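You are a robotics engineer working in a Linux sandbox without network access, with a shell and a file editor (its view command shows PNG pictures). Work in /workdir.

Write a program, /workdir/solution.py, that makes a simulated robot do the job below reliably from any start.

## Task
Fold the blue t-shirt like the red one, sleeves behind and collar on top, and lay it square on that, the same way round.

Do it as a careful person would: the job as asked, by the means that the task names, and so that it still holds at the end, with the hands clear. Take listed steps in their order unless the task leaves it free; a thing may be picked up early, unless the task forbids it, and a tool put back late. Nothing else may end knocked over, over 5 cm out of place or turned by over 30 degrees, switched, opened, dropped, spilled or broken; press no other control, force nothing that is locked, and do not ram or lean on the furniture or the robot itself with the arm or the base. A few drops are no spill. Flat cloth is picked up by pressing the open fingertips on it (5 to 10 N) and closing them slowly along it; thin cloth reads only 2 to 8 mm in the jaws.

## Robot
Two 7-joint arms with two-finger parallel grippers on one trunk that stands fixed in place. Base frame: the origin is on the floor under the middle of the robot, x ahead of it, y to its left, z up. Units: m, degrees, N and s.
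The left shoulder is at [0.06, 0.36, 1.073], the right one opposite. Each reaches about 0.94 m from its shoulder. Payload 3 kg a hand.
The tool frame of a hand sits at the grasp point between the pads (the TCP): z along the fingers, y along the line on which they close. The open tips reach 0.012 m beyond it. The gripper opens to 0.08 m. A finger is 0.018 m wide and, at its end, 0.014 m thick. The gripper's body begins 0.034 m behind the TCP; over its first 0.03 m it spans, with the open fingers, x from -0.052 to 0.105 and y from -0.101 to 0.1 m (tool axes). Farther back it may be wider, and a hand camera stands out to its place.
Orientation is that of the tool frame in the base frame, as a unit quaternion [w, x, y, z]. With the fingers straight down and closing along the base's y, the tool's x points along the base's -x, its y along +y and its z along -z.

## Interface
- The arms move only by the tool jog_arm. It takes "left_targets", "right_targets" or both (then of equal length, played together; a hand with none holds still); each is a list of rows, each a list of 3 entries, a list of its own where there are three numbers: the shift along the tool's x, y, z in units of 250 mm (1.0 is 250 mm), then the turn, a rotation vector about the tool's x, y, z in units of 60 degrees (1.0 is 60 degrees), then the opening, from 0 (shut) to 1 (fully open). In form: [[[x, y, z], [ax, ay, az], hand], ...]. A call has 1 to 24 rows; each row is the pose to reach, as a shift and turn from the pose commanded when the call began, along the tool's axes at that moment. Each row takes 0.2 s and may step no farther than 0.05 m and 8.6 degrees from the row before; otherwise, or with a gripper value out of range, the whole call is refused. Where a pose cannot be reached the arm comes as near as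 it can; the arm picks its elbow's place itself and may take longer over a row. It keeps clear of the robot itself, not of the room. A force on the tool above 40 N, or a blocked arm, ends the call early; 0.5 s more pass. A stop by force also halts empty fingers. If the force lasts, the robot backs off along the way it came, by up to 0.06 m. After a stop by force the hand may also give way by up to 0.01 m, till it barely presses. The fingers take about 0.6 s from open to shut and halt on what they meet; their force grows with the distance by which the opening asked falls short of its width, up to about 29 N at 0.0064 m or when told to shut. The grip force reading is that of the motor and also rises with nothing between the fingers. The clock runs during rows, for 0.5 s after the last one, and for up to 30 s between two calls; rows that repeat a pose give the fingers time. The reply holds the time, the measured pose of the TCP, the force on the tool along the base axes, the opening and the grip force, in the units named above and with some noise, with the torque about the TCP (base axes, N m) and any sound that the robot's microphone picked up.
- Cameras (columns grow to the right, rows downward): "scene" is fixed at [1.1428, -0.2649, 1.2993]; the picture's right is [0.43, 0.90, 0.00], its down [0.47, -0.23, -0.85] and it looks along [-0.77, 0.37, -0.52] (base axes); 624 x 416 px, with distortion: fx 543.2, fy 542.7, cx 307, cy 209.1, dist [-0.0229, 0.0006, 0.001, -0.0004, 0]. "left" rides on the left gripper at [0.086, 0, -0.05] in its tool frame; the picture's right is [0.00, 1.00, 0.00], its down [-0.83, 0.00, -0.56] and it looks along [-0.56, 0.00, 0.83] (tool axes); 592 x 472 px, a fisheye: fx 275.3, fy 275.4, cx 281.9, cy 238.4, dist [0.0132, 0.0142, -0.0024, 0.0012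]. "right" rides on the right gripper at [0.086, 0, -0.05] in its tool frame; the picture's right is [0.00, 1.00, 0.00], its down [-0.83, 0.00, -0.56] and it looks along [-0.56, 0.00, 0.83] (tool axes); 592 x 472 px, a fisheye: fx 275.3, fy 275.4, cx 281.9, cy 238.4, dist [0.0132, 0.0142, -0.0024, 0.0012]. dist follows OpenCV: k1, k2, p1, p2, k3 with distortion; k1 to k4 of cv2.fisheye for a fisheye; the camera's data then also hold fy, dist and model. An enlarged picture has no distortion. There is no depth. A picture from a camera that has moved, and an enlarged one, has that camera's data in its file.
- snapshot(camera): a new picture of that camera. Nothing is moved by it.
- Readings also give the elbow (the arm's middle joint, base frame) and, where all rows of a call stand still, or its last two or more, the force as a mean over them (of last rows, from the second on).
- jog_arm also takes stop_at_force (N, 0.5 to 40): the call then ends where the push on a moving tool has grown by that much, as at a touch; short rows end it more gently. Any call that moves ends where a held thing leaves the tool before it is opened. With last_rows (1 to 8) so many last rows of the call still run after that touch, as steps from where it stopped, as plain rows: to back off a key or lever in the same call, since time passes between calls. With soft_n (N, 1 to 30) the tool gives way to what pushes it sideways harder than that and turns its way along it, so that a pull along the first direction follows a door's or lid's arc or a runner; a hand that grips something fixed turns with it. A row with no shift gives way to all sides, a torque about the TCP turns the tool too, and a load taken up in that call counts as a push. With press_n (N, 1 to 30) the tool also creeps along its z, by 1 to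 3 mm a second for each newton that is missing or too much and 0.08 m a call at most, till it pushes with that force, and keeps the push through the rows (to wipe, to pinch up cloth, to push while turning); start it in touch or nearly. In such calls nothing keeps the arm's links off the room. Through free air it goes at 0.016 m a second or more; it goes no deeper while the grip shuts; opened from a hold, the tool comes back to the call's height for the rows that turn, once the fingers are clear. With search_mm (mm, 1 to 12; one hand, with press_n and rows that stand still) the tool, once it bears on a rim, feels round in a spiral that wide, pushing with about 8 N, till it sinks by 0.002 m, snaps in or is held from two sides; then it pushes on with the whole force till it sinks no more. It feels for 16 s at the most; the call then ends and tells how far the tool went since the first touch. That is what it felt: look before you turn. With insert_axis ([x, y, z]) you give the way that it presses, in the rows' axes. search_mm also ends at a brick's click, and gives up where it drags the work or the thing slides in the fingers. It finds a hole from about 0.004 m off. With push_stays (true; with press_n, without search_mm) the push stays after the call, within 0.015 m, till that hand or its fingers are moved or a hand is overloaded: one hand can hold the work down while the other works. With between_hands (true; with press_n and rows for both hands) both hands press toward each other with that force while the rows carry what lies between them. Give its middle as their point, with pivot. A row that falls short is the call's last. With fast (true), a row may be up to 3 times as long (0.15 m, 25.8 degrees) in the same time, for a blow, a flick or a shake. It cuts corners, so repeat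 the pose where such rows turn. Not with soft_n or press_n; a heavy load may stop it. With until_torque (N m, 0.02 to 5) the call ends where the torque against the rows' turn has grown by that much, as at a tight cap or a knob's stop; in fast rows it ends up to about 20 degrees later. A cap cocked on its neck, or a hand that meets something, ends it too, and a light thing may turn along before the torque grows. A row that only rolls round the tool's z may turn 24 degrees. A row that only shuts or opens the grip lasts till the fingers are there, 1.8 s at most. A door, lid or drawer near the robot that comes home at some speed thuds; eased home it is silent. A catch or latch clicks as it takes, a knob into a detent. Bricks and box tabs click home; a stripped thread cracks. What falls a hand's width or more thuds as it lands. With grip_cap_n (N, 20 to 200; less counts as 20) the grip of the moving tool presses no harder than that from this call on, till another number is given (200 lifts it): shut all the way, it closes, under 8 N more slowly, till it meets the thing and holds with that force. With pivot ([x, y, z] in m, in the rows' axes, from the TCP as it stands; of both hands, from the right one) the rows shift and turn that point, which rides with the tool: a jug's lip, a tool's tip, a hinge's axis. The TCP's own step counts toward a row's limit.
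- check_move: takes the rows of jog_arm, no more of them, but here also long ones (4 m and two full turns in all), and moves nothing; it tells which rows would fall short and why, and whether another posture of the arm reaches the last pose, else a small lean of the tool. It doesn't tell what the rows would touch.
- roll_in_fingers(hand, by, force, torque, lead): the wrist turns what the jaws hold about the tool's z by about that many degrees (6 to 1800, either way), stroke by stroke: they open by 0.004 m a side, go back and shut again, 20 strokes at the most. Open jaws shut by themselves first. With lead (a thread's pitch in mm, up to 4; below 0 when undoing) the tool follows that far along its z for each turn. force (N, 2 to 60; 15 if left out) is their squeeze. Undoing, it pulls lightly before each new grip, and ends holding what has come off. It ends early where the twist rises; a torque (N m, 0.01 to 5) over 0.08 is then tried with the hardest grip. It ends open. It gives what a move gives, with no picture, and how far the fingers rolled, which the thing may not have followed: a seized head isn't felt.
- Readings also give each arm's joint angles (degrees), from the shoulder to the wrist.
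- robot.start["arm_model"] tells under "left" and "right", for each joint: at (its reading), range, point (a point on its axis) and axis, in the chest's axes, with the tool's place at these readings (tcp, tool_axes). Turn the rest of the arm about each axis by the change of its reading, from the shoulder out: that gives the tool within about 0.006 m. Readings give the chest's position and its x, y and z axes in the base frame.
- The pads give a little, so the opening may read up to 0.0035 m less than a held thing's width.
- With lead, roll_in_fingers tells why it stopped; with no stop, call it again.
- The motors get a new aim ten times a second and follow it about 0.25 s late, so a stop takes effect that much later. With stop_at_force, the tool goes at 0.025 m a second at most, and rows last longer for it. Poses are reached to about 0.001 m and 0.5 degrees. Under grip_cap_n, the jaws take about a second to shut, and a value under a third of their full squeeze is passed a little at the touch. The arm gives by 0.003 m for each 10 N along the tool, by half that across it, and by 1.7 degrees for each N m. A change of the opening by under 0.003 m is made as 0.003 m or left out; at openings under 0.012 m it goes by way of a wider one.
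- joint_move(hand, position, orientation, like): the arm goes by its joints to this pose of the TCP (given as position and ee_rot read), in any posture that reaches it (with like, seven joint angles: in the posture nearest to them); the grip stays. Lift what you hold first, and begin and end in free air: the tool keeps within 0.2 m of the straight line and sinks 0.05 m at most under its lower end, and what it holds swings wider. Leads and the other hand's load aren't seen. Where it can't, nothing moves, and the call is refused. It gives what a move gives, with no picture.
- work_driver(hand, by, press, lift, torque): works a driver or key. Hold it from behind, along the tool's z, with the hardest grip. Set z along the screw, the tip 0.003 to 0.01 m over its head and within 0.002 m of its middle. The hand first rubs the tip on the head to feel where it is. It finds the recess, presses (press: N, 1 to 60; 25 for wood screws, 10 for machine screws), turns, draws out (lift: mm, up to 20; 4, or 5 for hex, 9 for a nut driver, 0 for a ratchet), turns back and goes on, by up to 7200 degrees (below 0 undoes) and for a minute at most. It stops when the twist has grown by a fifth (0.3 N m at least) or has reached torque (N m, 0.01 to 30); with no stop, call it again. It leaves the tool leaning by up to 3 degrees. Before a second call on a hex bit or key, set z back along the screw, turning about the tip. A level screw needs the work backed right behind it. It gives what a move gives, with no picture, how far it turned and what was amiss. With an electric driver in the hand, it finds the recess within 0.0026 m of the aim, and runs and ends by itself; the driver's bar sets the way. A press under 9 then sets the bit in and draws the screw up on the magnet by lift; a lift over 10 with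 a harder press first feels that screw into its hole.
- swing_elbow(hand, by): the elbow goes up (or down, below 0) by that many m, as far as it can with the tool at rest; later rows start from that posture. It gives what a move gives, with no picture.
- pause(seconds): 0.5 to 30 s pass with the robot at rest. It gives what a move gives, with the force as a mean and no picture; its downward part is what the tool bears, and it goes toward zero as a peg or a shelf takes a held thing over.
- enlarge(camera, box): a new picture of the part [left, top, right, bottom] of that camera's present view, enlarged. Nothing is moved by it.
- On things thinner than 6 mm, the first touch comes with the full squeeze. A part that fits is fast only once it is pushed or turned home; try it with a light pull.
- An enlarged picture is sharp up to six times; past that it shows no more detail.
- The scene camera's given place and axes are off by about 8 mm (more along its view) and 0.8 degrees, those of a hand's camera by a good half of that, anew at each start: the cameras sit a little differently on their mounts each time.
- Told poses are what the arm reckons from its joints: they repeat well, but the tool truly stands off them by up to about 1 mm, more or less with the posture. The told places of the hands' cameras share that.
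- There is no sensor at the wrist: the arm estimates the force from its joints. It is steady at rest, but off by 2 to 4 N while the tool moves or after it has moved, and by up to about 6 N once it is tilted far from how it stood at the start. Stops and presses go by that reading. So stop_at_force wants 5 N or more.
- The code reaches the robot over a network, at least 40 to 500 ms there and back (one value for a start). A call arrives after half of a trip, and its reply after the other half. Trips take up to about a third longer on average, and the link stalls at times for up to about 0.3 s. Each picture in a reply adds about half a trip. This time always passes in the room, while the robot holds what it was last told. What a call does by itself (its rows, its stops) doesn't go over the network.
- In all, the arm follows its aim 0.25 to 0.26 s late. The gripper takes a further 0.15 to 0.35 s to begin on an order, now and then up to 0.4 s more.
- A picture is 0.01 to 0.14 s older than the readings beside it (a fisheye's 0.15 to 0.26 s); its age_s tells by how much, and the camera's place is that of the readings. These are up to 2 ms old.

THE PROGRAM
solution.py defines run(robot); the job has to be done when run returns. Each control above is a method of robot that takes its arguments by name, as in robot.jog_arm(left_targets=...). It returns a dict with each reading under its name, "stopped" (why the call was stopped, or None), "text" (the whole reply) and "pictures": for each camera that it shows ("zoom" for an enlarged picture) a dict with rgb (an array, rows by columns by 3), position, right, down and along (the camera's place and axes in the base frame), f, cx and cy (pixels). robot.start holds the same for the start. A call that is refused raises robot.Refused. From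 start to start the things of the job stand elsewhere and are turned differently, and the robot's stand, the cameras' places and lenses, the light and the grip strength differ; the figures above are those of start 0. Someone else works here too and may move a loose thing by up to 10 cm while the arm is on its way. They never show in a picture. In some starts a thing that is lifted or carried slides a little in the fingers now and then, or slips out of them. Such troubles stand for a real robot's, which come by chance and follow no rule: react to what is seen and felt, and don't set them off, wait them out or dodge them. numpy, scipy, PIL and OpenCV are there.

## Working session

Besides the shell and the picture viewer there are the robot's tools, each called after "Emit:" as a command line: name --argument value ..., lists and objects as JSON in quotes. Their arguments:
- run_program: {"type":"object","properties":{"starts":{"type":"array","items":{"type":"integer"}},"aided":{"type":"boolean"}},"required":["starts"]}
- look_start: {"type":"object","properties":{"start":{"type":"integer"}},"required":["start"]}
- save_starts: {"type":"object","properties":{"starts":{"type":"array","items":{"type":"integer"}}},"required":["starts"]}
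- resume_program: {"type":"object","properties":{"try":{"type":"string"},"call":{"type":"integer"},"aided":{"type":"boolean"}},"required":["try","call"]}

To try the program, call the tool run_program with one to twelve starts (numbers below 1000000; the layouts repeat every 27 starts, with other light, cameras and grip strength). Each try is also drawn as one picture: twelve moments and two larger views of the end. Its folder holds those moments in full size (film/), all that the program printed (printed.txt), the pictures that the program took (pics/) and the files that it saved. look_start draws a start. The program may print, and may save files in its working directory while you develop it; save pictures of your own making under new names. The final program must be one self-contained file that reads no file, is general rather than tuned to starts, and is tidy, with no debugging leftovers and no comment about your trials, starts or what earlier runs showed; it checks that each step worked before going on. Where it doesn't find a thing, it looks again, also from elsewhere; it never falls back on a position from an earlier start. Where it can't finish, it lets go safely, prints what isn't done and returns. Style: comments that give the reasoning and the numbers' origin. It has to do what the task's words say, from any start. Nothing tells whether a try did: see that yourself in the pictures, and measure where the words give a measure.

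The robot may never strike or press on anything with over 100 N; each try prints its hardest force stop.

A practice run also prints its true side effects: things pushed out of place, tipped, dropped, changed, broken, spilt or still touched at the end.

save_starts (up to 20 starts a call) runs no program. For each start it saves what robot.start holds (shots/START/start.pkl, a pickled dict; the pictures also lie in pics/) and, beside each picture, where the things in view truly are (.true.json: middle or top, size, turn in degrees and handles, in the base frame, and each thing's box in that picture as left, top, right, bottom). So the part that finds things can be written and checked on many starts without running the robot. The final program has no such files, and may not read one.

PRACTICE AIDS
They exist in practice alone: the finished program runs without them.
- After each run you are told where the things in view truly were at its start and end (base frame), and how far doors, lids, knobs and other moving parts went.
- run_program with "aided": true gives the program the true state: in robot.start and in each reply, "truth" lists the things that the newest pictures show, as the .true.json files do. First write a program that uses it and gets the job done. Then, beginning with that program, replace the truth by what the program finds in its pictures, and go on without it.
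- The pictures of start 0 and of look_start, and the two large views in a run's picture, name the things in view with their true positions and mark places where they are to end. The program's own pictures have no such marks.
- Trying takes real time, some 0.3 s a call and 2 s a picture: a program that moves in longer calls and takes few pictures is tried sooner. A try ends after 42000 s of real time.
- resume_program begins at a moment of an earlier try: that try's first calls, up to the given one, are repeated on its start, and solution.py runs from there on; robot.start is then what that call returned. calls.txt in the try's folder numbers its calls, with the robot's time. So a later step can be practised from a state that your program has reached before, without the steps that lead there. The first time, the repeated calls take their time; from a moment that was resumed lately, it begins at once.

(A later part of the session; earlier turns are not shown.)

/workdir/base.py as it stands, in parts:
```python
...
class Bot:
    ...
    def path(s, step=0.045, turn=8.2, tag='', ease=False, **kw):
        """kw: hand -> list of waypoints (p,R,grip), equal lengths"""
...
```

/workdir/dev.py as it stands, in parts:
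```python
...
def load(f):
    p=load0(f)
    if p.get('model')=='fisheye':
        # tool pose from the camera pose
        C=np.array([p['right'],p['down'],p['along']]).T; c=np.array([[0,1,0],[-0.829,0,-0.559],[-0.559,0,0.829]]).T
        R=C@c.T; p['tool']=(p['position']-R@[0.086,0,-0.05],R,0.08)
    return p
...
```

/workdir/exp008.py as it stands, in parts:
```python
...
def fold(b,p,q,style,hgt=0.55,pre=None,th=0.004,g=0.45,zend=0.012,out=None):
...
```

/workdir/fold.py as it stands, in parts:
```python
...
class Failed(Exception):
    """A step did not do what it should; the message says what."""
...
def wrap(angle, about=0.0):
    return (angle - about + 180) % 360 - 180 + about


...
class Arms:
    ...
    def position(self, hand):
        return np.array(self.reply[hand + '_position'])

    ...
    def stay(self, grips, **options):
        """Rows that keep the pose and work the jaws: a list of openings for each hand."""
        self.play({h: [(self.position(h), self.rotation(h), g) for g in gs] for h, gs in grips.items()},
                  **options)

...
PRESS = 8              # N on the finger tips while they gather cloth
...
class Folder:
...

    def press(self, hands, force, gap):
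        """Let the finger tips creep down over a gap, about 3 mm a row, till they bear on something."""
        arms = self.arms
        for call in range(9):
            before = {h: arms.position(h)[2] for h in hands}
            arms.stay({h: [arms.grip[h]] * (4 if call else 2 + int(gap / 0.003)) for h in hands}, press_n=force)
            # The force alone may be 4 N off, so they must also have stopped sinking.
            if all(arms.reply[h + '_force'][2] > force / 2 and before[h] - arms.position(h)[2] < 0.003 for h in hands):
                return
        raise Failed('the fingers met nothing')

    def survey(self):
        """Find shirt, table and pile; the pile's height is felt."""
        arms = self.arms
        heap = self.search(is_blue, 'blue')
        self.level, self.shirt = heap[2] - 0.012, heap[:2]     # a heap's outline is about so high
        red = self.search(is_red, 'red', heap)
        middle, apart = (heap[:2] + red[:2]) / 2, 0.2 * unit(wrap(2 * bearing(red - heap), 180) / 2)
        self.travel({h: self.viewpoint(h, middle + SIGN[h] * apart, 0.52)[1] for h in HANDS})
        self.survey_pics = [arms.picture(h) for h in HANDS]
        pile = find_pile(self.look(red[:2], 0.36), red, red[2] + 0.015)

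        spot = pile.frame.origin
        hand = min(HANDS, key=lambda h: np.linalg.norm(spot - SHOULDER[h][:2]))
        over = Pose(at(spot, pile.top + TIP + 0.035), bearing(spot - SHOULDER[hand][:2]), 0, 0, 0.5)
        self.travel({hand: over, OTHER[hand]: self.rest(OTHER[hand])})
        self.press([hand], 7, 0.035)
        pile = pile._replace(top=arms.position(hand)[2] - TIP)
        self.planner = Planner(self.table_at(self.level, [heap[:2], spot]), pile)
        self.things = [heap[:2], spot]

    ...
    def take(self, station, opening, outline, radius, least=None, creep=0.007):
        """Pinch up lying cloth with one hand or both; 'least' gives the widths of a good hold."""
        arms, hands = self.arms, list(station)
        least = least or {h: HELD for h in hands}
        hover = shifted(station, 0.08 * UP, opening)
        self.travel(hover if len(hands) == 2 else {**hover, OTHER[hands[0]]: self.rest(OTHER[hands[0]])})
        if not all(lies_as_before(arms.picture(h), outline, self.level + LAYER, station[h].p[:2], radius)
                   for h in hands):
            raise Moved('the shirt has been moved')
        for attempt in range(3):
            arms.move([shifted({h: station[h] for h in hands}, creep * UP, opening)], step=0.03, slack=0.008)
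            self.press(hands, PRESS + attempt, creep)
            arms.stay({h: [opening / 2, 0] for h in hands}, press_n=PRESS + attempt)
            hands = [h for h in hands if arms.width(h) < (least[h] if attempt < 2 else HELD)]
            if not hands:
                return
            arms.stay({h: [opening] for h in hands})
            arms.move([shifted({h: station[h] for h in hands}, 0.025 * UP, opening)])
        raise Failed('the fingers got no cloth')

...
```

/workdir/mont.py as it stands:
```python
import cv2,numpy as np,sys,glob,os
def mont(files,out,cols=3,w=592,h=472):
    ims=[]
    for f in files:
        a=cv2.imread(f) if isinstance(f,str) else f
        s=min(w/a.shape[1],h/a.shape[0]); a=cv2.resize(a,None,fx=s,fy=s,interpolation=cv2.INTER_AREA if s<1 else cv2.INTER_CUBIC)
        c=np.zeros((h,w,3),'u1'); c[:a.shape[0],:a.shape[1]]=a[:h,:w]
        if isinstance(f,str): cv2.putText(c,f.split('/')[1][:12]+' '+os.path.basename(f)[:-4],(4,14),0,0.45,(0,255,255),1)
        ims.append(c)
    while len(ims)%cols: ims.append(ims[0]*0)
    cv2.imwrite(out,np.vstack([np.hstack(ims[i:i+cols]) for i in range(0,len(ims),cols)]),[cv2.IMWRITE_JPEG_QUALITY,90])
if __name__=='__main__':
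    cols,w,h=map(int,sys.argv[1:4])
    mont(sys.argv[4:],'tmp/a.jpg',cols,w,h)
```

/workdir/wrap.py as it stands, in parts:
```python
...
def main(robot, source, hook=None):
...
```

Emit:
run_program --starts '[42,43,44,45,46,47,48,49,50,51,52,53]' --aided true

```text
start 42: the program ran to its end; ended at 32 s after 20 calls; force stops 0; side effects: none; picture: runs/016_start42/film.png
truly, at the start (base frame, m): blue t-shirt middle [0.479, -0.429, 0.752], its own corners (two of the hem, then the upper outer ends) [[0.428, -0.45, 0.733], [0.484, -0.423, 0.732], [0.51, -0.492, 0.731], [0.44, -0.312, 0.732]], the middle of its top edge [0.527, -0.396, 0.732], 22% lying open; folded red t-shirt middle [0.494, -0.092, 0.761], turned -93.0 degrees; folded white t-shirt middle [0.501, -0.094, 0.74], turned -94.0 degrees
truly, at the end (base frame, m): blue t-shirt middle [0.479, -0.429, 0.752], its own corners (two of the hem, then the upper outer ends) [[0.428, -0.45, 0.733], [0.484, -0.423, 0.732], [0.51, -0.492, 0.731], [0.44, -0.312, 0.732]], the middle of its top edge [0.527, -0.396, 0.732], 22% lying open; folded red t-shirt middle [0.494, -0.092, 0.761], turned -93.0 degrees; folded white t-shirt middle [0.501, -0.094, 0.74], turned -94.0 degrees

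start 43: the program ran to its end; ended at 20 s after 19 calls; force stops 0; side effects: none; picture: runs/016_start43/film.png
truly, at the start (base frame, m): blue t-shirt middle [0.645, -0.087, 0.752], its own corners (two of the hem, then the upper outer ends) [[0.615, -0.134, 0.733], [0.645, -0.08, 0.732], [0.706, -0.121, 0.731], [0.546, -0.014, 0.731]], the middle of its top edge [0.664, -0.033, 0.732], 22% lying open; folded red t-shirt middle [0.496, 0.188, 0.761], turned -42.0 degrees; folded white t-shirt middle [0.501, 0.197, 0.74], turned -43.0 degrees
truly, at the end (base frame, m): blue t-shirt middle [0.645, -0.087, 0.752], its own corners (two of the hem, then the upper outer ends) [[0.615, -0.134, 0.733], [0.645, -0.08, 0.732], [0.706, -0.121, 0.731], [0.546, -0.014, 0.731]], the middle of its top edge [0.664, -0.033, 0.732], 22% lying open; folded red t-shirt middle [0.496, 0.188, 0.761], turned -42.0 degrees; folded white t-shirt middle [0.501, 0.197, 0.74], turned -43.0 degrees

start 44: the program ran to its end; ended at 21 s after 19 calls; force stops 0; side effects: none; picture: runs/016_start44/film.png
truly, at the start (base frame, m): blue t-shirt middle [0.629, 0.071, 0.752], its own corners (two of the hem, then the upper outer ends) [[0.602, 0.023, 0.733], [0.629, 0.078, 0.732], [0.692, 0.041, 0.731], [0.525, 0.137, 0.732]], the middle of its top edge [0.645, 0.127, 0.732], 22% lying open; folded red t-shirt middle [0.461, 0.3, 0.761], turned -25.0 degrees; folded white t-shirt middle [0.463, 0.307, 0.74], turned -26.0 degrees
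truly, at the end (base frame, m): blue t-shirt middle [0.629, 0.071, 0.752], its own corners (two of the hem, then the upper outer ends) [[0.602, 0.023, 0.733], [0.629, 0.078, 0.732], [0.692, 0.041, 0.731], [0.525, 0.137, 0.732]], the middle of its top edge [0.645, 0.127, 0.732], 22% lying open; folded red t-shirt middle [0.461, 0.3, 0.761], turned -25.0 degrees; folded white t-shirt middle [0.463, 0.307, 0.74], turned -26.0 degrees

start 45: the program ran to its end; ended at 21 s after 19 calls; force stops 0; side effects: none; picture: runs/016_start45/film.png
truly, at the start (base frame, m): blue t-shirt middle [0.683, -0.067, 0.752], its own corners (two of the hem, then the upper outer ends) [[0.68, -0.122, 0.733], [0.68, -0.061, 0.732], [0.753, -0.067, 0.731], [0.561, -0.052, 0.732]], the middle of its top edge [0.673, -0.01, 0.732], 22% lying open; folded red t-shirt middle [0.482, 0.248, 0.761], turned -42.0 degrees; folded white t-shirt middle [0.486, 0.256, 0.74], turned -44.0 degrees
truly, at the end (base frame, m): blue t-shirt middle [0.683, -0.067, 0.752], its own corners (two of the hem, then the upper outer ends) [[0.68, -0.122, 0.733], [0.68, -0.061, 0.732], [0.753, -0.067, 0.731], [0.561, -0.052, 0.732]], the middle of its top edge [0.673, -0.01, 0.732], 22% lying open; folded red t-shirt middle [0.481, 0.248, 0.761], turned -43.0 degrees; folded white t-shirt middle [0.486, 0.256, 0.74], turned -44.0 degrees

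start 46: the program ran to its end; ended at 22 s after 19 calls; force stops 0; side effects: none; picture: runs/016_start46/film.png
truly, at the start (base frame, m): blue t-shirt middle [0.421, -0.431, 0.752], its own corners (two of the hem, then the upper outer ends) [[0.367, -0.444, 0.733], [0.426, -0.426, 0.732], [0.44, -0.499, 0.731], [0.401, -0.31, 0.732]], the middle of its top edge [0.473, -0.406, 0.732], 22% lying open; folded red t-shirt middle [0.542, -0.147, 0.761], turned -82.0 degrees; folded white t-shirt middle [0.55, -0.139, 0.74], turned -83.0 degrees
truly, at the end (base frame, m): blue t-shirt middle [0.421, -0.431, 0.752], its own corners (two of the hem, then the upper outer ends) [[0.367, -0.444, 0.733], [0.426, -0.426, 0.732], [0.44, -0.499, 0.731], [0.401, -0.31, 0.732]], the middle of its top edge [0.473, -0.406, 0.732], 22% lying open; folded red t-shirt middle [0.542, -0.147, 0.761], turned -82.0 degrees; folded white t-shirt middle [0.55, -0.139, 0.74], turned -83.0 degrees

start 47: the program ran to its end; ended at 25 s after 20 calls; force stops 0; side effects: none; picture: runs/016_start47/film.png
truly, at the start (base frame, m): blue t-shirt middle [0.658, 0.077, 0.752], its own corners (two of the hem, then the upper outer ends) [[0.619, 0.037, 0.733], [0.66, 0.083, 0.732], [0.71, 0.03, 0.731], [0.577, 0.169, 0.732]], the middle of its top edge [0.689, 0.125, 0.732], 22% lying open; folded red t-shirt middle [0.516, 0.403, 0.761], turned -54.0 degrees; folded white t-shirt middle [0.525, 0.403, 0.74], turned -55.0 degrees
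truly, at the end (base frame, m): blue t-shirt middle [0.658, 0.077, 0.752], its own corners (two of the hem, then the upper outer ends) [[0.619, 0.037, 0.733], [0.66, 0.083, 0.732], [0.71, 0.03, 0.731], [0.577, 0.169, 0.732]], the middle of its top edge [0.689, 0.125, 0.732], 22% lying open; folded red t-shirt middle [0.516, 0.403, 0.761], turned -54.0 degrees; folded white t-shirt middle [0.525, 0.403, 0.74], turned -55.0 degrees

start 48: the program ran to its end; ended at 26 s after 18 calls; force stops 0; side effects: none; picture: runs/016_start48/film.png
truly, at the start (base frame, m): blue t-shirt middle [0.623, -0.1, 0.752], its own corners (two of the hem, then the upper outer ends) [[0.602, -0.151, 0.733], [0.622, -0.093, 0.732], [0.689, -0.123, 0.731], [0.513, -0.044, 0.732]], the middle of its top edge [0.634, -0.043, 0.732], 22% lying open; folded red t-shirt middle [0.488, 0.189, 0.761], turned -38.0 degrees; folded white t-shirt middle [0.49, 0.2, 0.74], turned -39.0 degrees
truly, at the end (base frame, m): blue t-shirt middle [0.623, -0.1, 0.752], its own corners (two of the hem, then the upper outer ends) [[0.602, -0.151, 0.733], [0.622, -0.093, 0.732], [0.689, -0.123, 0.731], [0.513, -0.044, 0.732]], the middle of its top edge [0.634, -0.043, 0.732], 22% lying open; folded red t-shirt middle [0.488, 0.189, 0.761], turned -38.0 degrees; folded white t-shirt middle [0.49, 0.2, 0.74], turned -39.0 degrees

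start 49: the program ran to its end; ended at 28 s after 21 calls; force stops 0; side effects: none; picture: runs/016_start49/film.png
truly, at the start (base frame, m): blue t-shirt middle [0.659, -0.005, 0.752], its own corners (two of the hem, then the upper outer ends) [[0.631, -0.052, 0.733], [0.659, 0.002, 0.732], [0.721, -0.037, 0.731], [0.558, 0.065, 0.732]], the middle of its top edge [0.677, 0.05, 0.732], 22% lying open; folded red t-shirt middle [0.524, 0.224, 0.761], turned -26.0 degrees; folded white t-shirt middle [0.526, 0.232, 0.74], turned -27.0 degrees
truly, at the end (base frame, m): blue t-shirt middle [0.659, -0.005, 0.752], its own corners (two of the hem, then the upper outer ends) [[0.631, -0.052, 0.733], [0.659, 0.002, 0.732], [0.721, -0.037, 0.731], [0.558, 0.065, 0.732]], the middle of its top edge [0.677, 0.05, 0.732], 22% lying open; folded red t-shirt middle [0.524, 0.224, 0.761], turned -26.0 degrees; folded white t-shirt middle [0.525, 0.232, 0.74], turned -27.0 degrees

start 50: the program ran to its end; ended at 34 s after 24 calls; force stops 0; side effects: none; picture: runs/016_start50/film.png
truly, at the start (base frame, m): blue t-shirt middle [0.623, -0.079, 0.752], its own corners (two of the hem, then the upper outer ends) [[0.605, -0.131, 0.733], [0.622, -0.072, 0.732], [0.691, -0.097, 0.731], [0.509, -0.032, 0.732]], the middle of its top edge [0.629, -0.021, 0.732], 22% lying open; folded red t-shirt middle [0.443, 0.183, 0.761], turned -31.0 degrees; folded white t-shirt middle [0.443, 0.194, 0.74], turned -32.0 degrees
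truly, at the end (base frame, m): blue t-shirt middle [0.623, -0.079, 0.752], its own corners (two of the hem, then the upper outer ends) [[0.605, -0.131, 0.733], [0.622, -0.072, 0.732], [0.691, -0.097, 0.731], [0.509, -0.032, 0.732]], the middle of its top edge [0.629, -0.021, 0.732], 22% lying open; folded red t-shirt middle [0.443, 0.183, 0.761], turned -31.0 degrees; folded white t-shirt middle [0.443, 0.194, 0.74], turned -32.0 degrees

start 51: the program ran to its end; ended at 21 s after 18 calls; force stops 0; side effects: none; picture: runs/016_start51/film.png
truly, at the start (base frame, m): blue t-shirt middle [0.647, 0.007, 0.752], its own corners (two of the hem, then the upper outer ends) [[0.62, -0.042, 0.733], [0.647, 0.014, 0.732], [0.71, -0.023, 0.731], [0.543, 0.073, 0.732]], the middle of its top edge [0.662, 0.063, 0.732], 22% lying open; folded red t-shirt middle [0.517, 0.221, 0.761], turned -41.0 degrees; folded white t-shirt middle [0.52, 0.23, 0.74], turned -42.0 degrees
truly, at the end (base frame, m): blue t-shirt middle [0.647, 0.007, 0.752], its own corners (two of the hem, then the upper outer ends) [[0.62, -0.042, 0.733], [0.647, 0.014, 0.732], [0.71, -0.023, 0.731], [0.543, 0.073, 0.732]], the middle of its top edge [0.662, 0.063, 0.732], 22% lying open; folded red t-shirt middle [0.517, 0.221, 0.761], turned -41.0 degrees; folded white t-shirt middle [0.52, 0.23, 0.74], turned -42.0 degrees

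start 52: the program ran to its end; ended at 25 s after 20 calls; force stops 0; side effects: none; picture: runs/016_start52/film.png
truly, at the start (base frame, m): blue t-shirt middle [0.713, 0.083, 0.752], its own corners (two of the hem, then the upper outer ends) [[0.692, 0.032, 0.733], [0.712, 0.091, 0.732], [0.779, 0.06, 0.731], [0.603, 0.138, 0.732]], the middle of its top edge [0.723, 0.14, 0.732], 22% lying open; folded red t-shirt middle [0.503, 0.29, 0.761], turned -58.0 degrees; folded white t-shirt middle [0.51, 0.291, 0.74], turned -59.0 degrees
truly, at the end (base frame, m): blue t-shirt middle [0.713, 0.083, 0.752], its own corners (two of the hem, then the upper outer ends) [[0.692, 0.032, 0.733], [0.712, 0.091, 0.732], [0.779, 0.06, 0.731], [0.603, 0.138, 0.732]], the middle of its top edge [0.723, 0.14, 0.732], 22% lying open; folded red t-shirt middle [0.503, 0.29, 0.761], turned -58.0 degrees; folded white t-shirt middle [0.51, 0.291, 0.74], turned -59.0 degrees

start 53: the program ran to its end; ended at 25 s after 18 calls; force stops 0; side effects: none; picture: runs/016_start53/film.png
truly, at the start (base frame, m): blue t-shirt middle [0.649, -0.069, 0.752], its own corners (two of the hem, then the upper outer ends) [[0.64, -0.123, 0.733], [0.647, -0.062, 0.732], [0.719, -0.076, 0.731], [0.53, -0.041, 0.732]], the middle of its top edge [0.646, -0.011, 0.732], 22% lying open; folded red t-shirt middle [0.491, 0.155, 0.761], turned -41.0 degrees; folded white t-shirt middle [0.495, 0.164, 0.74], turned -42.0 degrees
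truly, at the end (base frame, m): blue t-shirt middle [0.649, -0.069, 0.752], its own corners (two of the hem, then the upper outer ends) [[0.64, -0.123, 0.733], [0.647, -0.062, 0.732], [0.719, -0.076, 0.731], [0.53, -0.041, 0.732]], the middle of its top edge [0.646, -0.011, 0.732], 22% lying open; folded red t-shirt middle [0.491, 0.155, 0.761], turned -41.0 degrees; folded white t-shirt middle [0.495, 0.164, 0.74], turned -42.0 degrees
```

```bash
cd /workdir && cat t4.py; for d in runs/016_*; do echo == $d; grep -v "pics/" $d/log.txt | grep -v "^[0-9]* \[" | cut -c1-330; grep '!!' $d/log.txt | cut -c1-400; done
```

```text
from dev import *
import time
ims=[]
if not os.path.exists('tmp/scenes.pkl'):
    S={}
    for k in range(28,40):
        P=[load(f) for f in sorted(glob.glob(f'runs/011_start{k}/pics/*.png'))[3:]]
        b,r=truth(k)
        T=F.find_table(P[:2],0.728,[np.array(b['centre'][:2]),np.array(r['centre'][:2])]); T=T._replace(half=T.half-0.005)
        S[k]=(T,F.find_pile(P[2],np.array(r['centre']),0.772))
    pickle.dump(S,open('tmp/scenes.pkl','wb'))
S=pickle.load(open('tmp/scenes.pkl','rb'))
def draw(k,T,pl,f1,f2,e):
    a=np.full((400,400,3),255,'u1'); px=lambda p:np.round(np.c_[200-p[:,1]*250,(1.3-p[:,0])*250]).astype('i4')
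    L=lambda p,c:cv2.polylines(a,[px(np.array(p))],True,c,1,16)
    L(rect(T),(0,100,160));L(rect(pl),(0,0,255)); L(pl.frame.world([[0,0],[0.11,0]]),(0,0,255)); L([[0.2,0.5],[0.2,-0.5]],(0,0,0))
    L(f1.world([[0,0.24],[0,-0.24],[-0.07,-0.16],[-0.32,-0.16],[-0.32,0.16],[-0.07,0.16]]),(255,0,0))
    L(f2.world([[0,0.16],[0,-0.16],[0.15,-0.2],[0.23,0],[0.15,0.2]]),(0,160,0)); L(e,(0,0,0)); cv2.circle(a,tuple(int(x) for x in px(e)[0]),4,(0,0,0))
    for h in F.HANDS: cv2.circle(a,tuple(int(x) for x in px(F.SHOULDER[h][None])[0]),195,(200,200,200))
    cv2.putText(a,str(k%27),(5,20),0,0.6,0); return a
for k,(T,pl) in S.items():
    t=time.time(); P=F.Planner(T,pl)
    c1,f1=P.place_to_spread(); c2,f2=P.place_to_halve(); sc=P.stacking_costs(); c,side,order,e=P.side_hold(f2,sc)
    print(k%27,f'spread {c1:.2f} {f1.origin.round(2)} {f1.angle:.0f} stroke {P.spreading(f1,0.445)[0]:.2f} | halve {c2:.2f} {f2.origin.round(2)} {f2.angle:.0f} stroke {P.halving(f2)[0]:.2f} pinch {P.pinching(e,2)[0]:.2f} {side} {order} | stack',np.round(list(sc.values()),1),f'{time.time()-t:.1f}s')
    ims.append(draw(k,T,pl,f1,f2,e))
mont.mont(ims,'tmp/a.jpg',4 if len(ims)<13 else 6,400 if len(ims)<13 else 320,400 if len(ims)<13 else 320)
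== runs/016_start42
table Slab(frame=Frame(origin=array([ 0.55275281, -0.30207901]), angle=np.float64(0.0)), half=array([0.279, 0.414]), top=np.float64(0.7280000000000001)) pile Slab(frame=Frame(origin=array([ 0.49050562, -0.08915801]), angle=np.float64(-1.2716988101734614)), half=array([0.11470591, 0.09251056]), top=np.float64(0.7671)) level 0.728
[(np.float64(0.8), array([ 0.425, -0.304]), -73), (np.float64(3.5), array([ 0.59 , -0.396]), -147)]
Slab(frame=Frame(origin=array([ 0.48960096, -0.09136429]), angle=np.float64(-1.3543116208293213)), half=array([0.11714565, 0.09390022]), top=np.float64(0.7671))
== runs/016_start43
table Slab(frame=Frame(origin=array([0.6509382, 0.0619785]), angle=np.float64(-45.0)), half=array([0.4215, 0.274 ]), top=np.float64(0.7380000000000001)) pile Slab(frame=Frame(origin=array([0.49156417, 0.18920825]), angle=np.float64(48.83003814244145)), half=array([0.11215531, 0.09063458]), top=np.float64(0.7674)) level 0.7380000
[(np.float64(0.9), array([ 0.541, -0.017]), -33), (np.float64(3.2), array([0.721, 0.002]), -105)]
Slab(frame=Frame(origin=array([0.49236686, 0.1883836 ]), angle=np.float64(48.827342626162704)), half=array([0.11435362, 0.09207074]), top=np.float64(0.7674))
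== runs/016_start44
table Slab(frame=Frame(origin=array([0.68101721, 0.16777162]), angle=np.float64(-45.0)), half=array([0.414 , 0.2765]), top=np.float64(0.7380000000000001)) pile Slab(frame=Frame(origin=array([0.45565617, 0.29322091]), angle=np.float64(66.5629968744694)), half=array([0.11308508, 0.09109478]), top=np.float64(0.7669)) level 0.738000
[(np.float64(1.0), array([0.515, 0.125]), -29), (np.float64(2.9), array([0.731, 0.058]), 180)]
Slab(frame=Frame(origin=array([0.45670925, 0.29308404]), angle=np.float64(66.59427250540415)), half=array([0.11502378, 0.09285019]), top=np.float64(0.7669))
== runs/016_start45
table Slab(frame=Frame(origin=array([0.68030995, 0.09665661]), angle=np.float64(-45.0)), half=array([0.4165, 0.279 ]), top=np.float64(0.7280000000000001)) pile Slab(frame=Frame(origin=array([0.47909446, 0.24149342]), angle=np.float64(48.04173916018206)), half=array([0.11105314, 0.08968401]), top=np.float64(0.767)) level 0.728000
[(np.float64(0.8), array([ 0.55 , -0.065]), -7), (np.float64(3.2), array([0.702, 0.04 ]), -83)]
Slab(frame=Frame(origin=array([0.47902314, 0.2417242 ]), angle=np.float64(47.90075320671838)), half=array([0.11217391, 0.09140606]), top=np.float64(0.767))
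== runs/016_start46
table Slab(frame=Frame(origin=array([ 0.55712604, -0.31468547]), angle=np.float64(0.0)), half=array([0.2865, 0.419 ]), top=np.float64(0.7180000000000001)) pile Slab(frame=Frame(origin=array([ 0.53425208, -0.14437094]), angle=np.float64(9.490957408834163)), half=array([0.1153696 , 0.09225167]), top=np.float64(0.7661)) level 0.718
[(np.float64(1.1), array([ 0.383, -0.291]), -83), (np.float64(2.6), array([ 0.535, -0.414]), -157)]
Slab(frame=Frame(origin=array([ 0.53424563, -0.14333195]), angle=np.float64(9.417036795341687)), half=array([0.11705209, 0.09405677]), top=np.float64(0.7661))
== runs/016_start47
table Slab(frame=Frame(origin=array([0.67997155, 0.23608234]), angle=np.float64(44.0)), half=array([0.2715, 0.4115]), top=np.float64(0.7380000000000001)) pile Slab(frame=Frame(origin=array([0.51503677, 0.40281347]), angle=np.float64(36.01548631965545)), half=array([0.10679488, 0.08622069]), top=np.float64(0.767)) level 0.7380000
[(np.float64(1.2), array([0.571, 0.165]), -53), (np.float64(2.4), array([0.744, 0.14 ]), -123)]
Slab(frame=Frame(origin=array([0.51495224, 0.40280983]), angle=np.float64(36.122958894402814)), half=array([0.11234696, 0.09038176]), top=np.float64(0.767))
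== runs/016_start48
table Slab(frame=Frame(origin=array([0.65205673, 0.06425391]), angle=np.float64(-45.0)), half=array([0.4215, 0.2815]), top=np.float64(0.7180000000000001)) pile Slab(frame=Frame(origin=array([0.48905249, 0.18901035]), angle=np.float64(52.819029172460745)), half=array([0.11281177, 0.09126439]), top=np.float64(0.7676999999999999)) 
[(np.float64(0.9), array([ 0.506, -0.049]), -23), (np.float64(3.3), array([ 0.736, -0.096]), -171)]
Slab(frame=Frame(origin=array([0.48977235, 0.18845036]), angle=np.float64(52.757555821034174)), half=array([0.1111232 , 0.08987361]), top=np.float64(0.7676999999999999))
== runs/016_start49
table Slab(frame=Frame(origin=array([0.71807352, 0.13212826]), angle=np.float64(-45.0)), half=array([0.4115, 0.274 ]), top=np.float64(0.7380000000000001)) pile Slab(frame=Frame(origin=array([0.52391092, 0.21829457]), angle=np.float64(63.95906487422101)), half=array([0.10755488, 0.08656836]), top=np.float64(0.7674)) level 0.73800
[(np.float64(0.9), array([0.549, 0.064]), -35), (np.float64(2.9), array([0.728, 0.086]), -108)]
Slab(frame=Frame(origin=array([0.52330853, 0.21849804]), angle=np.float64(64.06567435869215)), half=array([0.1125543 , 0.09058533]), top=np.float64(0.7674))
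== runs/016_start50
table Slab(frame=Frame(origin=array([0.68505313, 0.10117495]), angle=np.float64(-45.0)), half=array([0.419, 0.279]), top=np.float64(0.7280000000000001)) pile Slab(frame=Frame(origin=array([0.4419082 , 0.18335496]), angle=np.float64(59.860044170882816)), half=array([0.10795827, 0.08689314]), top=np.float64(0.7937)) level 0.728000
[(np.float64(0.9), array([ 0.499, -0.039]), -22), (np.float64(3.1), array([0.674, 0.022]), -97)]
Slab(frame=Frame(origin=array([0.4420048 , 0.18385695]), angle=np.float64(59.88772291527641)), half=array([0.10437009, 0.08386956]), top=np.float64(0.7937))
== runs/016_start51
table Slab(frame=Frame(origin=array([0.71323391, 0.13204643]), angle=np.float64(44.0)), half=array([0.2715, 0.419 ]), top=np.float64(0.7380000000000001)) pile Slab(frame=Frame(origin=array([0.51334762, 0.2258191 ]), angle=np.float64(50.29002073835201)), half=array([0.11647358, 0.09425256]), top=np.float64(0.7673)) level 0.738000
[(np.float64(1.1), array([0.539, 0.055]), -33), (np.float64(2.3), array([0.712, 0.082]), -109)]
Slab(frame=Frame(origin=array([0.5150422 , 0.22221772]), angle=np.float64(50.32058934803993)), half=array([0.11581223, 0.09312079]), top=np.float64(0.7673))
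== runs/016_start52
table Slab(frame=Frame(origin=array([0.7144768 , 0.20097387]), angle=np.float64(-45.0)), half=array([0.4165, 0.269 ]), top=np.float64(0.7480000000000001)) pile Slab(frame=Frame(origin=array([0.50207283, 0.29305686]), angle=np.float64(32.07226142866594)), half=array([0.10991517, 0.08851806]), top=np.float64(0.7671)) level 0.74800
[(np.float64(1.0), array([0.599, 0.135]), -29), (np.float64(2.3), array([0.815, 0.09 ]), -172)]
Slab(frame=Frame(origin=array([0.49882675, 0.29312122]), angle=np.float64(31.957248591326277)), half=array([0.11406418, 0.09229579]), top=np.float64(0.7671))
== runs/016_start53
table Slab(frame=Frame(origin=array([0.65706458, 0.06014455]), angle=np.float64(-44.0)), half=array([0.4265, 0.2865]), top=np.float64(0.7180000000000001)) pile Slab(frame=Frame(origin=array([0.48824324, 0.14771399]), angle=np.float64(50.36147202173237)), half=array([0.11708973, 0.0943924 ]), top=np.float64(0.7676999999999999)) l
[(np.float64(1.0), array([ 0.519, -0.045]), -12), (np.float64(3.2), array([0.688, 0.047]), -88)]
Slab(frame=Frame(origin=array([0.48931149, 0.14799045]), angle=np.float64(50.29043908852546)), half=array([0.11536123, 0.09299561]), top=np.float64(0.7676999999999999))
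```

```bash
cd /workdir && grep "press" runs/016_start50/log.txt runs/016_start51/log.txt runs/016_start49/log.txt runs/016_start42/log.txt| cut -c1-130; python3 - <<'E'
import pickle,glob,sys
from dev import *
S=pickle.load(open('tmp/scenes.pkl','rb'))
for d in sorted(glob.glob('runs/01[56]_start*')):
    k=int(d.split('start')[1]); st=pickle.load(open(d+'/state.pkl','rb')); P=st['planner']
    S[k]=(P.table._replace(top=0.728),P.pile._replace(top=0.767))
pickle.dump(S,open('tmp/scenes.pkl','wb'))
E
python3 t4.py
```

```text
runs/016_start50/log.txt:17 [32] t=20.9 press>stay n13 l[0.442, 0.183, 0.815] F3.6 w0.04 e[0.2, 0.31, 1.37] r[0.363, -0.572, 1.088
runs/016_start50/log.txt:18 [33] t=22.6 press>stay n4 l[0.442, 0.183, 0.812] F3.7 w0.04 e[0.2, 0.31, 1.36] r[0.363, -0.572, 1.088]
runs/016_start50/log.txt:19 [35] t=24.3 press>stay n4 l[0.442, 0.183, 0.809] F3.5 w0.04 e[0.2, 0.31, 1.36] r[0.363, -0.572, 1.088]
runs/016_start50/log.txt:20 [36] t=25.9 press>stay n4 l[0.442, 0.183, 0.806] F3.6 w0.04 e[0.2, 0.31, 1.36] r[0.363, -0.572, 1.088]
runs/016_start51/log.txt:13 [21] t=13.2 press>stay n13 l[0.515, 0.226, 0.781] F1.4 w0.04 e[0.25, 0.32, 1.33] r[0.361, -0.572, 1.09
runs/016_start51/log.txt:14 [24] t=14.6 press>stay n4 l[0.514, 0.226, 0.779] F5.0 w0.0402 e[0.26, 0.32, 1.33] r[0.361, -0.572, 1.0
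runs/016_start49/log.txt:13 [23] t=13.8 press>stay n13 l[0.523, 0.218, 0.801] F-0.3 w0.04 e[0.24, 0.32, 1.34] r[0.363, -0.572, 1.0
runs/016_start49/log.txt:14 [26] t=15.3 press>stay n4 l[0.524, 0.218, 0.791] F0.6 w0.04 e[0.25, 0.31, 1.34] r[0.363, -0.572, 1.098
runs/016_start49/log.txt:15 [27] t=16.8 press>stay n4 l[0.524, 0.218, 0.784] F1.3 w0.04 e[0.26, 0.31, 1.33] r[0.363, -0.572, 1.098
runs/016_start49/log.txt:16 [31] t=18.3 press>stay n4 l[0.524, 0.218, 0.78] F4.5 w0.04 e[0.26, 0.31, 1.33] r[0.363, -0.572, 1.098]
runs/016_start49/log.txt:17 [34] t=19.9 press>stay n4 l[0.524, 0.218, 0.779] F5.9 w0.04 e[0.26, 0.31, 1.33] r[0.363, -0.572, 1.098
runs/016_start42/log.txt:13 [24] t=19.5 press>stay n13 l[0.363, 0.571, 1.087] F-0.2 w0.08 e[-0.09, 0.42, 1.36] r[0.49, -0.092, 0.7
runs/016_start42/log.txt:14 [25] t=21.2 press>stay n4 l[0.363, 0.571, 1.087] F-0.1 w0.08 e[-0.09, 0.42, 1.36] r[0.49, -0.091, 0.78
runs/016_start42/log.txt:15 [28] t=23.0 press>stay n4 l[0.363, 0.571, 1.087] F-0.3 w0.08 e[-0.09, 0.42, 1.36] r[0.49, -0.091, 0.78
runs/016_start42/log.txt:16 [31] t=24.9 press>stay n4 l[0.363, 0.571, 1.087] F-0.4 w0.08 e[-0.09, 0.42, 1.36] r[0.49, -0.091, 0.77
1 spread 0.00 [ 0.68 -0.02] 45 stroke 0.00 | halve 0.51 [ 0.57 -0.12] 38 stroke 0.00 pinch 0.00 1 -1 | stack [4.6 0.5 4.8 0. ] 8.6s
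2 spread 0.00 [ 0.72 -0.11] 46 stroke 0.00 | halve 0.13 [ 0.58 -0.19] 38 stroke 0.00 pinch 0.00 1 -1 | stack [4.9 0.1 4.7 0. ] 9.3s
3 spread 0.00 [ 0.69 -0.11] 44 stroke 0.00 | halve 0.28 [ 0.56 -0.18] 36 stroke 0.00 pinch 0.00 1 -1 | stack [4.6 0.3 4.6 0.1] 9.1s
4 spread 0.00 [ 0.7  -0.04] 45 stroke 0.00 | halve 0.60 [ 0.55 -0.14] 45 stroke 0.00 pinch 0.00 1 -1 | stack [5.  0.5 6.6 0.1] 8.3s
5 spread 1.14 [ 0.57 -0.41] -6 stroke 0.12 | halve 3.13 [ 0.3  -0.47] 1 stroke 0.32 pinch 2.52 1 1 | stack [0.2 0.9 1.3 0.9] 8.3s
6 spread 0.05 [ 0.73 -0.17] 44 stroke 0.00 | halve 0.38 [ 0.63 -0.25] 44 stroke 0.03 pinch 0.00 1 -1 | stack [1.4 0.2 3.4 0. ] 8.2s
7 spread 0.00 [0.78 0.02] 0 stroke 0.00 | halve 27.81 [0.59 0.04] 0 stroke 0.00 pinch 4.20 -1 -1 | stack [55.3 40.1 41.8 23.6] 8.0s
8 spread 0.09 [ 0.71 -0.  ] 45 stroke 0.00 | halve 0.85 [ 0.61 -0.07] 30 stroke 0.03 pinch 0.00 1 -1 | stack [2.2 0.8 3.7 0.2] 8.0s
9 spread 0.00 [ 0.69 -0.07] 45 stroke 0.00 | halve 0.58 [ 0.55 -0.17] 52 stroke 0.00 pinch 0.00 1 -1 | stack [5.5 0.6 6.8 0.1] 7.8s
10 spread 0.00 [0.69 0.05] 46 stroke 0.00 | halve 0.32 [ 0.55 -0.07] 46 stroke 0.00 pinch 0.21 -1 -1 | stack [8.9 0.4 5.2 0.1] 7.9s
11 spread 0.06 [ 0.73 -0.07] 45 stroke 0.06 | halve 0.38 [ 0.58 -0.18] 45 stroke 0.00 pinch 0.00 1 -1 | stack [5.4 0.3 6.2 0. ] 7.9s
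12 spread 1.13 [ 0.83 -0.12] 22 stroke 0.19 | halve 0.97 [ 0.65 -0.24] 45 stroke 0.08 pinch 0.06 1 -1 | stack [3.8 0.  7.1 0.1] 7.9s
13 spread 0.00 [ 0.7  -0.04] 45 stroke 0.00 | halve 0.26 [ 0.59 -0.14] 52 stroke 0.00 pinch 0.00 1 -1 | stack [4.  0.3 5.4 0. ] 7.8s
14 spread 0.13 [ 0.72 -0.08] 45 stroke 0.06 | halve 0.61 [ 0.57 -0.23] 45 stroke 0.00 pinch 0.00 1 -1 | stack [10.1  0.5 11.2  0.1] 7.8s
15 spread 0.68 [ 0.54 -0.46] 0 stroke 0.00 | halve 2.39 [ 0.5  -0.49] 75 stroke 1.15 pinch 0.06 1 -1 | stack [0.2 0.8 2.1 0.6] 7.7s
16 spread 0.00 [ 0.71 -0.11] 45 stroke 0.00 | halve 0.06 [ 0.56 -0.22] 45 stroke 0.00 pinch 0.00 1 -1 | stack [5.5 0.  6.5 0. ] 8.1s
17 spread 0.05 [ 0.71 -0.  ] 45 stroke 0.00 | halve 0.51 [ 0.59 -0.11] 45 stroke 0.00 pinch 0.00 1 -1 | stack [3.8 0.4 5.5 0. ] 7.4s
18 spread 0.00 [ 0.72 -0.06] 45 stroke 0.00 | halve 0.14 [ 0.56 -0.16] 45 stroke 0.00 pinch 0.00 1 -1 | stack [3.9 0.1 5.7 0. ] 7.3s
19 spread 1.53 [ 0.56 -0.43] 0 stroke 0.29 | halve 4.57 [ 0.42 -0.54] 60 stroke 1.15 pinch 3.40 1 -1 | stack [1.5 0.2 2.2 0.5] 7.9s
20 spread 0.05 [0.69 0.09] 44 stroke 0.00 | halve 0.40 [0.56 0.03] 36 stroke 0.06 pinch 0.12 -1 -1 | stack [23.4  0.7 19.2  0.2] 7.7s
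21 spread 0.00 [ 0.71 -0.11] 45 stroke 0.00 | halve 0.11 [ 0.57 -0.23] 45 stroke 0.00 pinch 0.00 1 -1 | stack [5.4 0.1 6.6 0. ] 7.6s
22 spread 0.59 [ 0.77 -0.04] 38 stroke 0.27 | halve 0.27 [ 0.65 -0.16] 45 stroke 0.13 pinch 0.00 1 -1 | stack [5.8 0.1 6.5 0. ] 6.9s
23 spread 0.05 [ 0.71 -0.06] 45 stroke 0.00 | halve 0.49 [ 0.57 -0.16] 45 stroke 0.00 pinch 0.00 1 -1 | stack [6.4 0.4 8.  0. ] 7.7s
24 spread 0.38 [ 0.74 -0.05] 44 stroke 0.11 | halve 0.16 [ 0.62 -0.14] 44 stroke 0.06 pinch 0.00 1 -1 | stack [4.8 0.1 5.3 0. ] 7.6s
25 spread 0.46 [0.74 0.03] 45 stroke 0.26 | halve 1.06 [ 0.62 -0.07] 45 stroke 0.17 pinch 0.00 1 -1 | stack [5.7 0.7 4.9 0.2] 7.8s
26 spread 0.14 [ 0.72 -0.1 ] 46 stroke 0.00 | halve 0.06 [ 0.58 -0.25] 46 stroke 0.00 pinch 0.00 1 -1 | stack [6.2 0.  6.5 0. ] 8.0s
```

```bash
cd /workdir && python3 - <<'E'
p='src/e_steps.py'; s=open(p).read()
old=s[s.index("    def press(self, hands, force, gap):"):s.index("    def survey(self):")]
new='''    def press(self, hands, force, gap):
        """Let the finger tips creep down over a gap, about 3 mm a row, till they bear on something.

        The force reads up to 4 N wrong, so what it reads in the air is taken as zero.
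        Returns the push to ask for.
        """
        arms = self.arms
        zero = {h: np.clip(arms.reply[h + '_force'][2], -3, 4) for h in hands}
        push = float(force + np.mean(list(zero.values())))
        for call in range(9):
            before = {h: arms.position(h)[2] for h in hands}
            arms.stay({h: [arms.grip[h]] * (4 if call else 2 + int(gap / 0.003)) for h in hands}, press_n=push)
            if all(arms.reply[h + '_force'][2] > (zero[h] + push) / 2 and before[h] - arms.position(h)[2] < 0.003
                   for h in hands):
                return push
        raise Failed('the fingers met nothing')

'''
s=s.replace(old,new)
s=s.replace("""            self.press(hands, PRESS + attempt, creep)
            arms.stay({h: [opening / 2, 0] for h in hands}, press_n=PRESS + attempt)
""","""            push = self.press(hands, PRESS + attempt, creep)
            arms.stay({h: [opening / 2, 0] for h in hands}, press_n=push)
""")
open(p,'w').write(s)
E
python3 -c "import dev"
cat > solution.py <<'E'
import sys
sys.path.insert(0,'/workdir')
import wrap
def run(robot): wrap.main(robot,open('/workdir/fold.py').read())
E
```

```text
(no output)
```

Emit:
run_program --starts '[28,29,43,45]' --aided true

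```text
start 28: the program ran to its end; ended at 176 s after 86 calls; force stops 0; side effects: none; picture: runs/017_start28/film.png
truly, at the start (base frame, m): blue t-shirt middle [0.62, -0.026, 0.752], its own corners (two of the hem, then the upper outer ends) [[0.602, -0.079, 0.733], [0.619, -0.019, 0.732], [0.687, -0.046, 0.731], [0.507, 0.022, 0.732]], the middle of its top edge [0.627, 0.031, 0.732], 22% lying open; folded red t-shirt middle [0.416, 0.213, 0.761], turned -52.0 degrees; folded white t-shirt middle [0.425, 0.214, 0.74], turned -53.0 degrees
truly, at the end (base frame, m): blue t-shirt middle [0.401, 0.216, 0.785], its own corners (two of the hem, then the upper outer ends) [[0.462, 0.291, 0.773], [0.475, 0.257, 0.773], [0.406, 0.244, 0.772], [0.447, 0.206, 0.785]], the middle of its top edge [0.491, 0.284, 0.773], 28% lying open; folded red t-shirt middle [0.414, 0.216, 0.761], turned -52.0 degrees; folded white t-shirt middle [0.423, 0.216, 0.74], turned -53.0 degrees

start 29: the program ran to its end; ended at 134 s after 61 calls; force stops 0; side effects: none; picture: runs/017_start29/film.png
truly, at the start (base frame, m): blue t-shirt middle [0.701, -0.114, 0.752], its own corners (two of the hem, then the upper outer ends) [[0.672, -0.162, 0.733], [0.701, -0.107, 0.732], [0.763, -0.147, 0.731], [0.6, -0.044, 0.732]], the middle of its top edge [0.719, -0.059, 0.732], 22% lying open; folded red t-shirt middle [0.499, 0.156, 0.761], turned -53.0 degrees; folded white t-shirt middle [0.508, 0.156, 0.74], turned -54.0 degrees
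truly, at the end (base frame, m): blue t-shirt middle [0.688, -0.193, 0.736], its own corners (two of the hem, then the upper outer ends) [[0.606, -0.293, 0.745], [0.926, -0.308, 0.739], [0.693, -0.395, 0.706], [0.555, 0.055, 0.742]], the middle of its top edge [0.533, -0.196, 0.732], 60% lying open

start 43: the program ran to its end; ended at 95 s after 53 calls; force stops 0; side effects: none; picture: runs/017_start43/film.png
truly, at the start (base frame, m): blue t-shirt middle [0.645, -0.087, 0.752], its own corners (two of the hem, then the upper outer ends) [[0.615, -0.134, 0.733], [0.645, -0.08, 0.732], [0.706, -0.121, 0.731], [0.546, -0.014, 0.731]], the middle of its top edge [0.664, -0.033, 0.732], 22% lying open; folded red t-shirt middle [0.496, 0.188, 0.761], turned -42.0 degrees; folded white t-shirt middle [0.501, 0.197, 0.74], turned -43.0 degrees
truly, at the end (base frame, m): blue t-shirt middle [0.55, 0.028, 0.761], its own corners (two of the hem, then the upper outer ends) [[0.656, -0.016, 0.734], [0.592, 0.032, 0.731], [0.468, 0.041, 0.731], [0.503, 0.026, 0.794]], the middle of its top edge [0.536, -0.035, 0.734], 21% lying open

start 45: the program ran to its end; ended at 117 s after 60 calls; force stops 0; side effects: none; picture: runs/017_start45/film.png
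truly, at the start (base frame, m): blue t-shirt middle [0.683, -0.067, 0.752], its own corners (two of the hem, then the upper outer ends) [[0.68, -0.122, 0.733], [0.68, -0.061, 0.732], [0.753, -0.067, 0.731], [0.561, -0.052, 0.732]], the middle of its top edge [0.673, -0.01, 0.732], 22% lying open; folded red t-shirt middle [0.482, 0.248, 0.761], turned -42.0 degrees; folded white t-shirt middle [0.486, 0.256, 0.74], turned -44.0 degrees
truly, at the end (base frame, m): blue t-shirt middle [0.635, -0.104, 0.73], its own corners (two of the hem, then the upper outer ends) [[0.608, -0.204, 0.748], [0.882, -0.22, 0.742], [0.627, -0.243, 0.627], [0.529, 0.143, 0.741]], the middle of its top edge [0.461, -0.085, 0.731], 57% lying open
```

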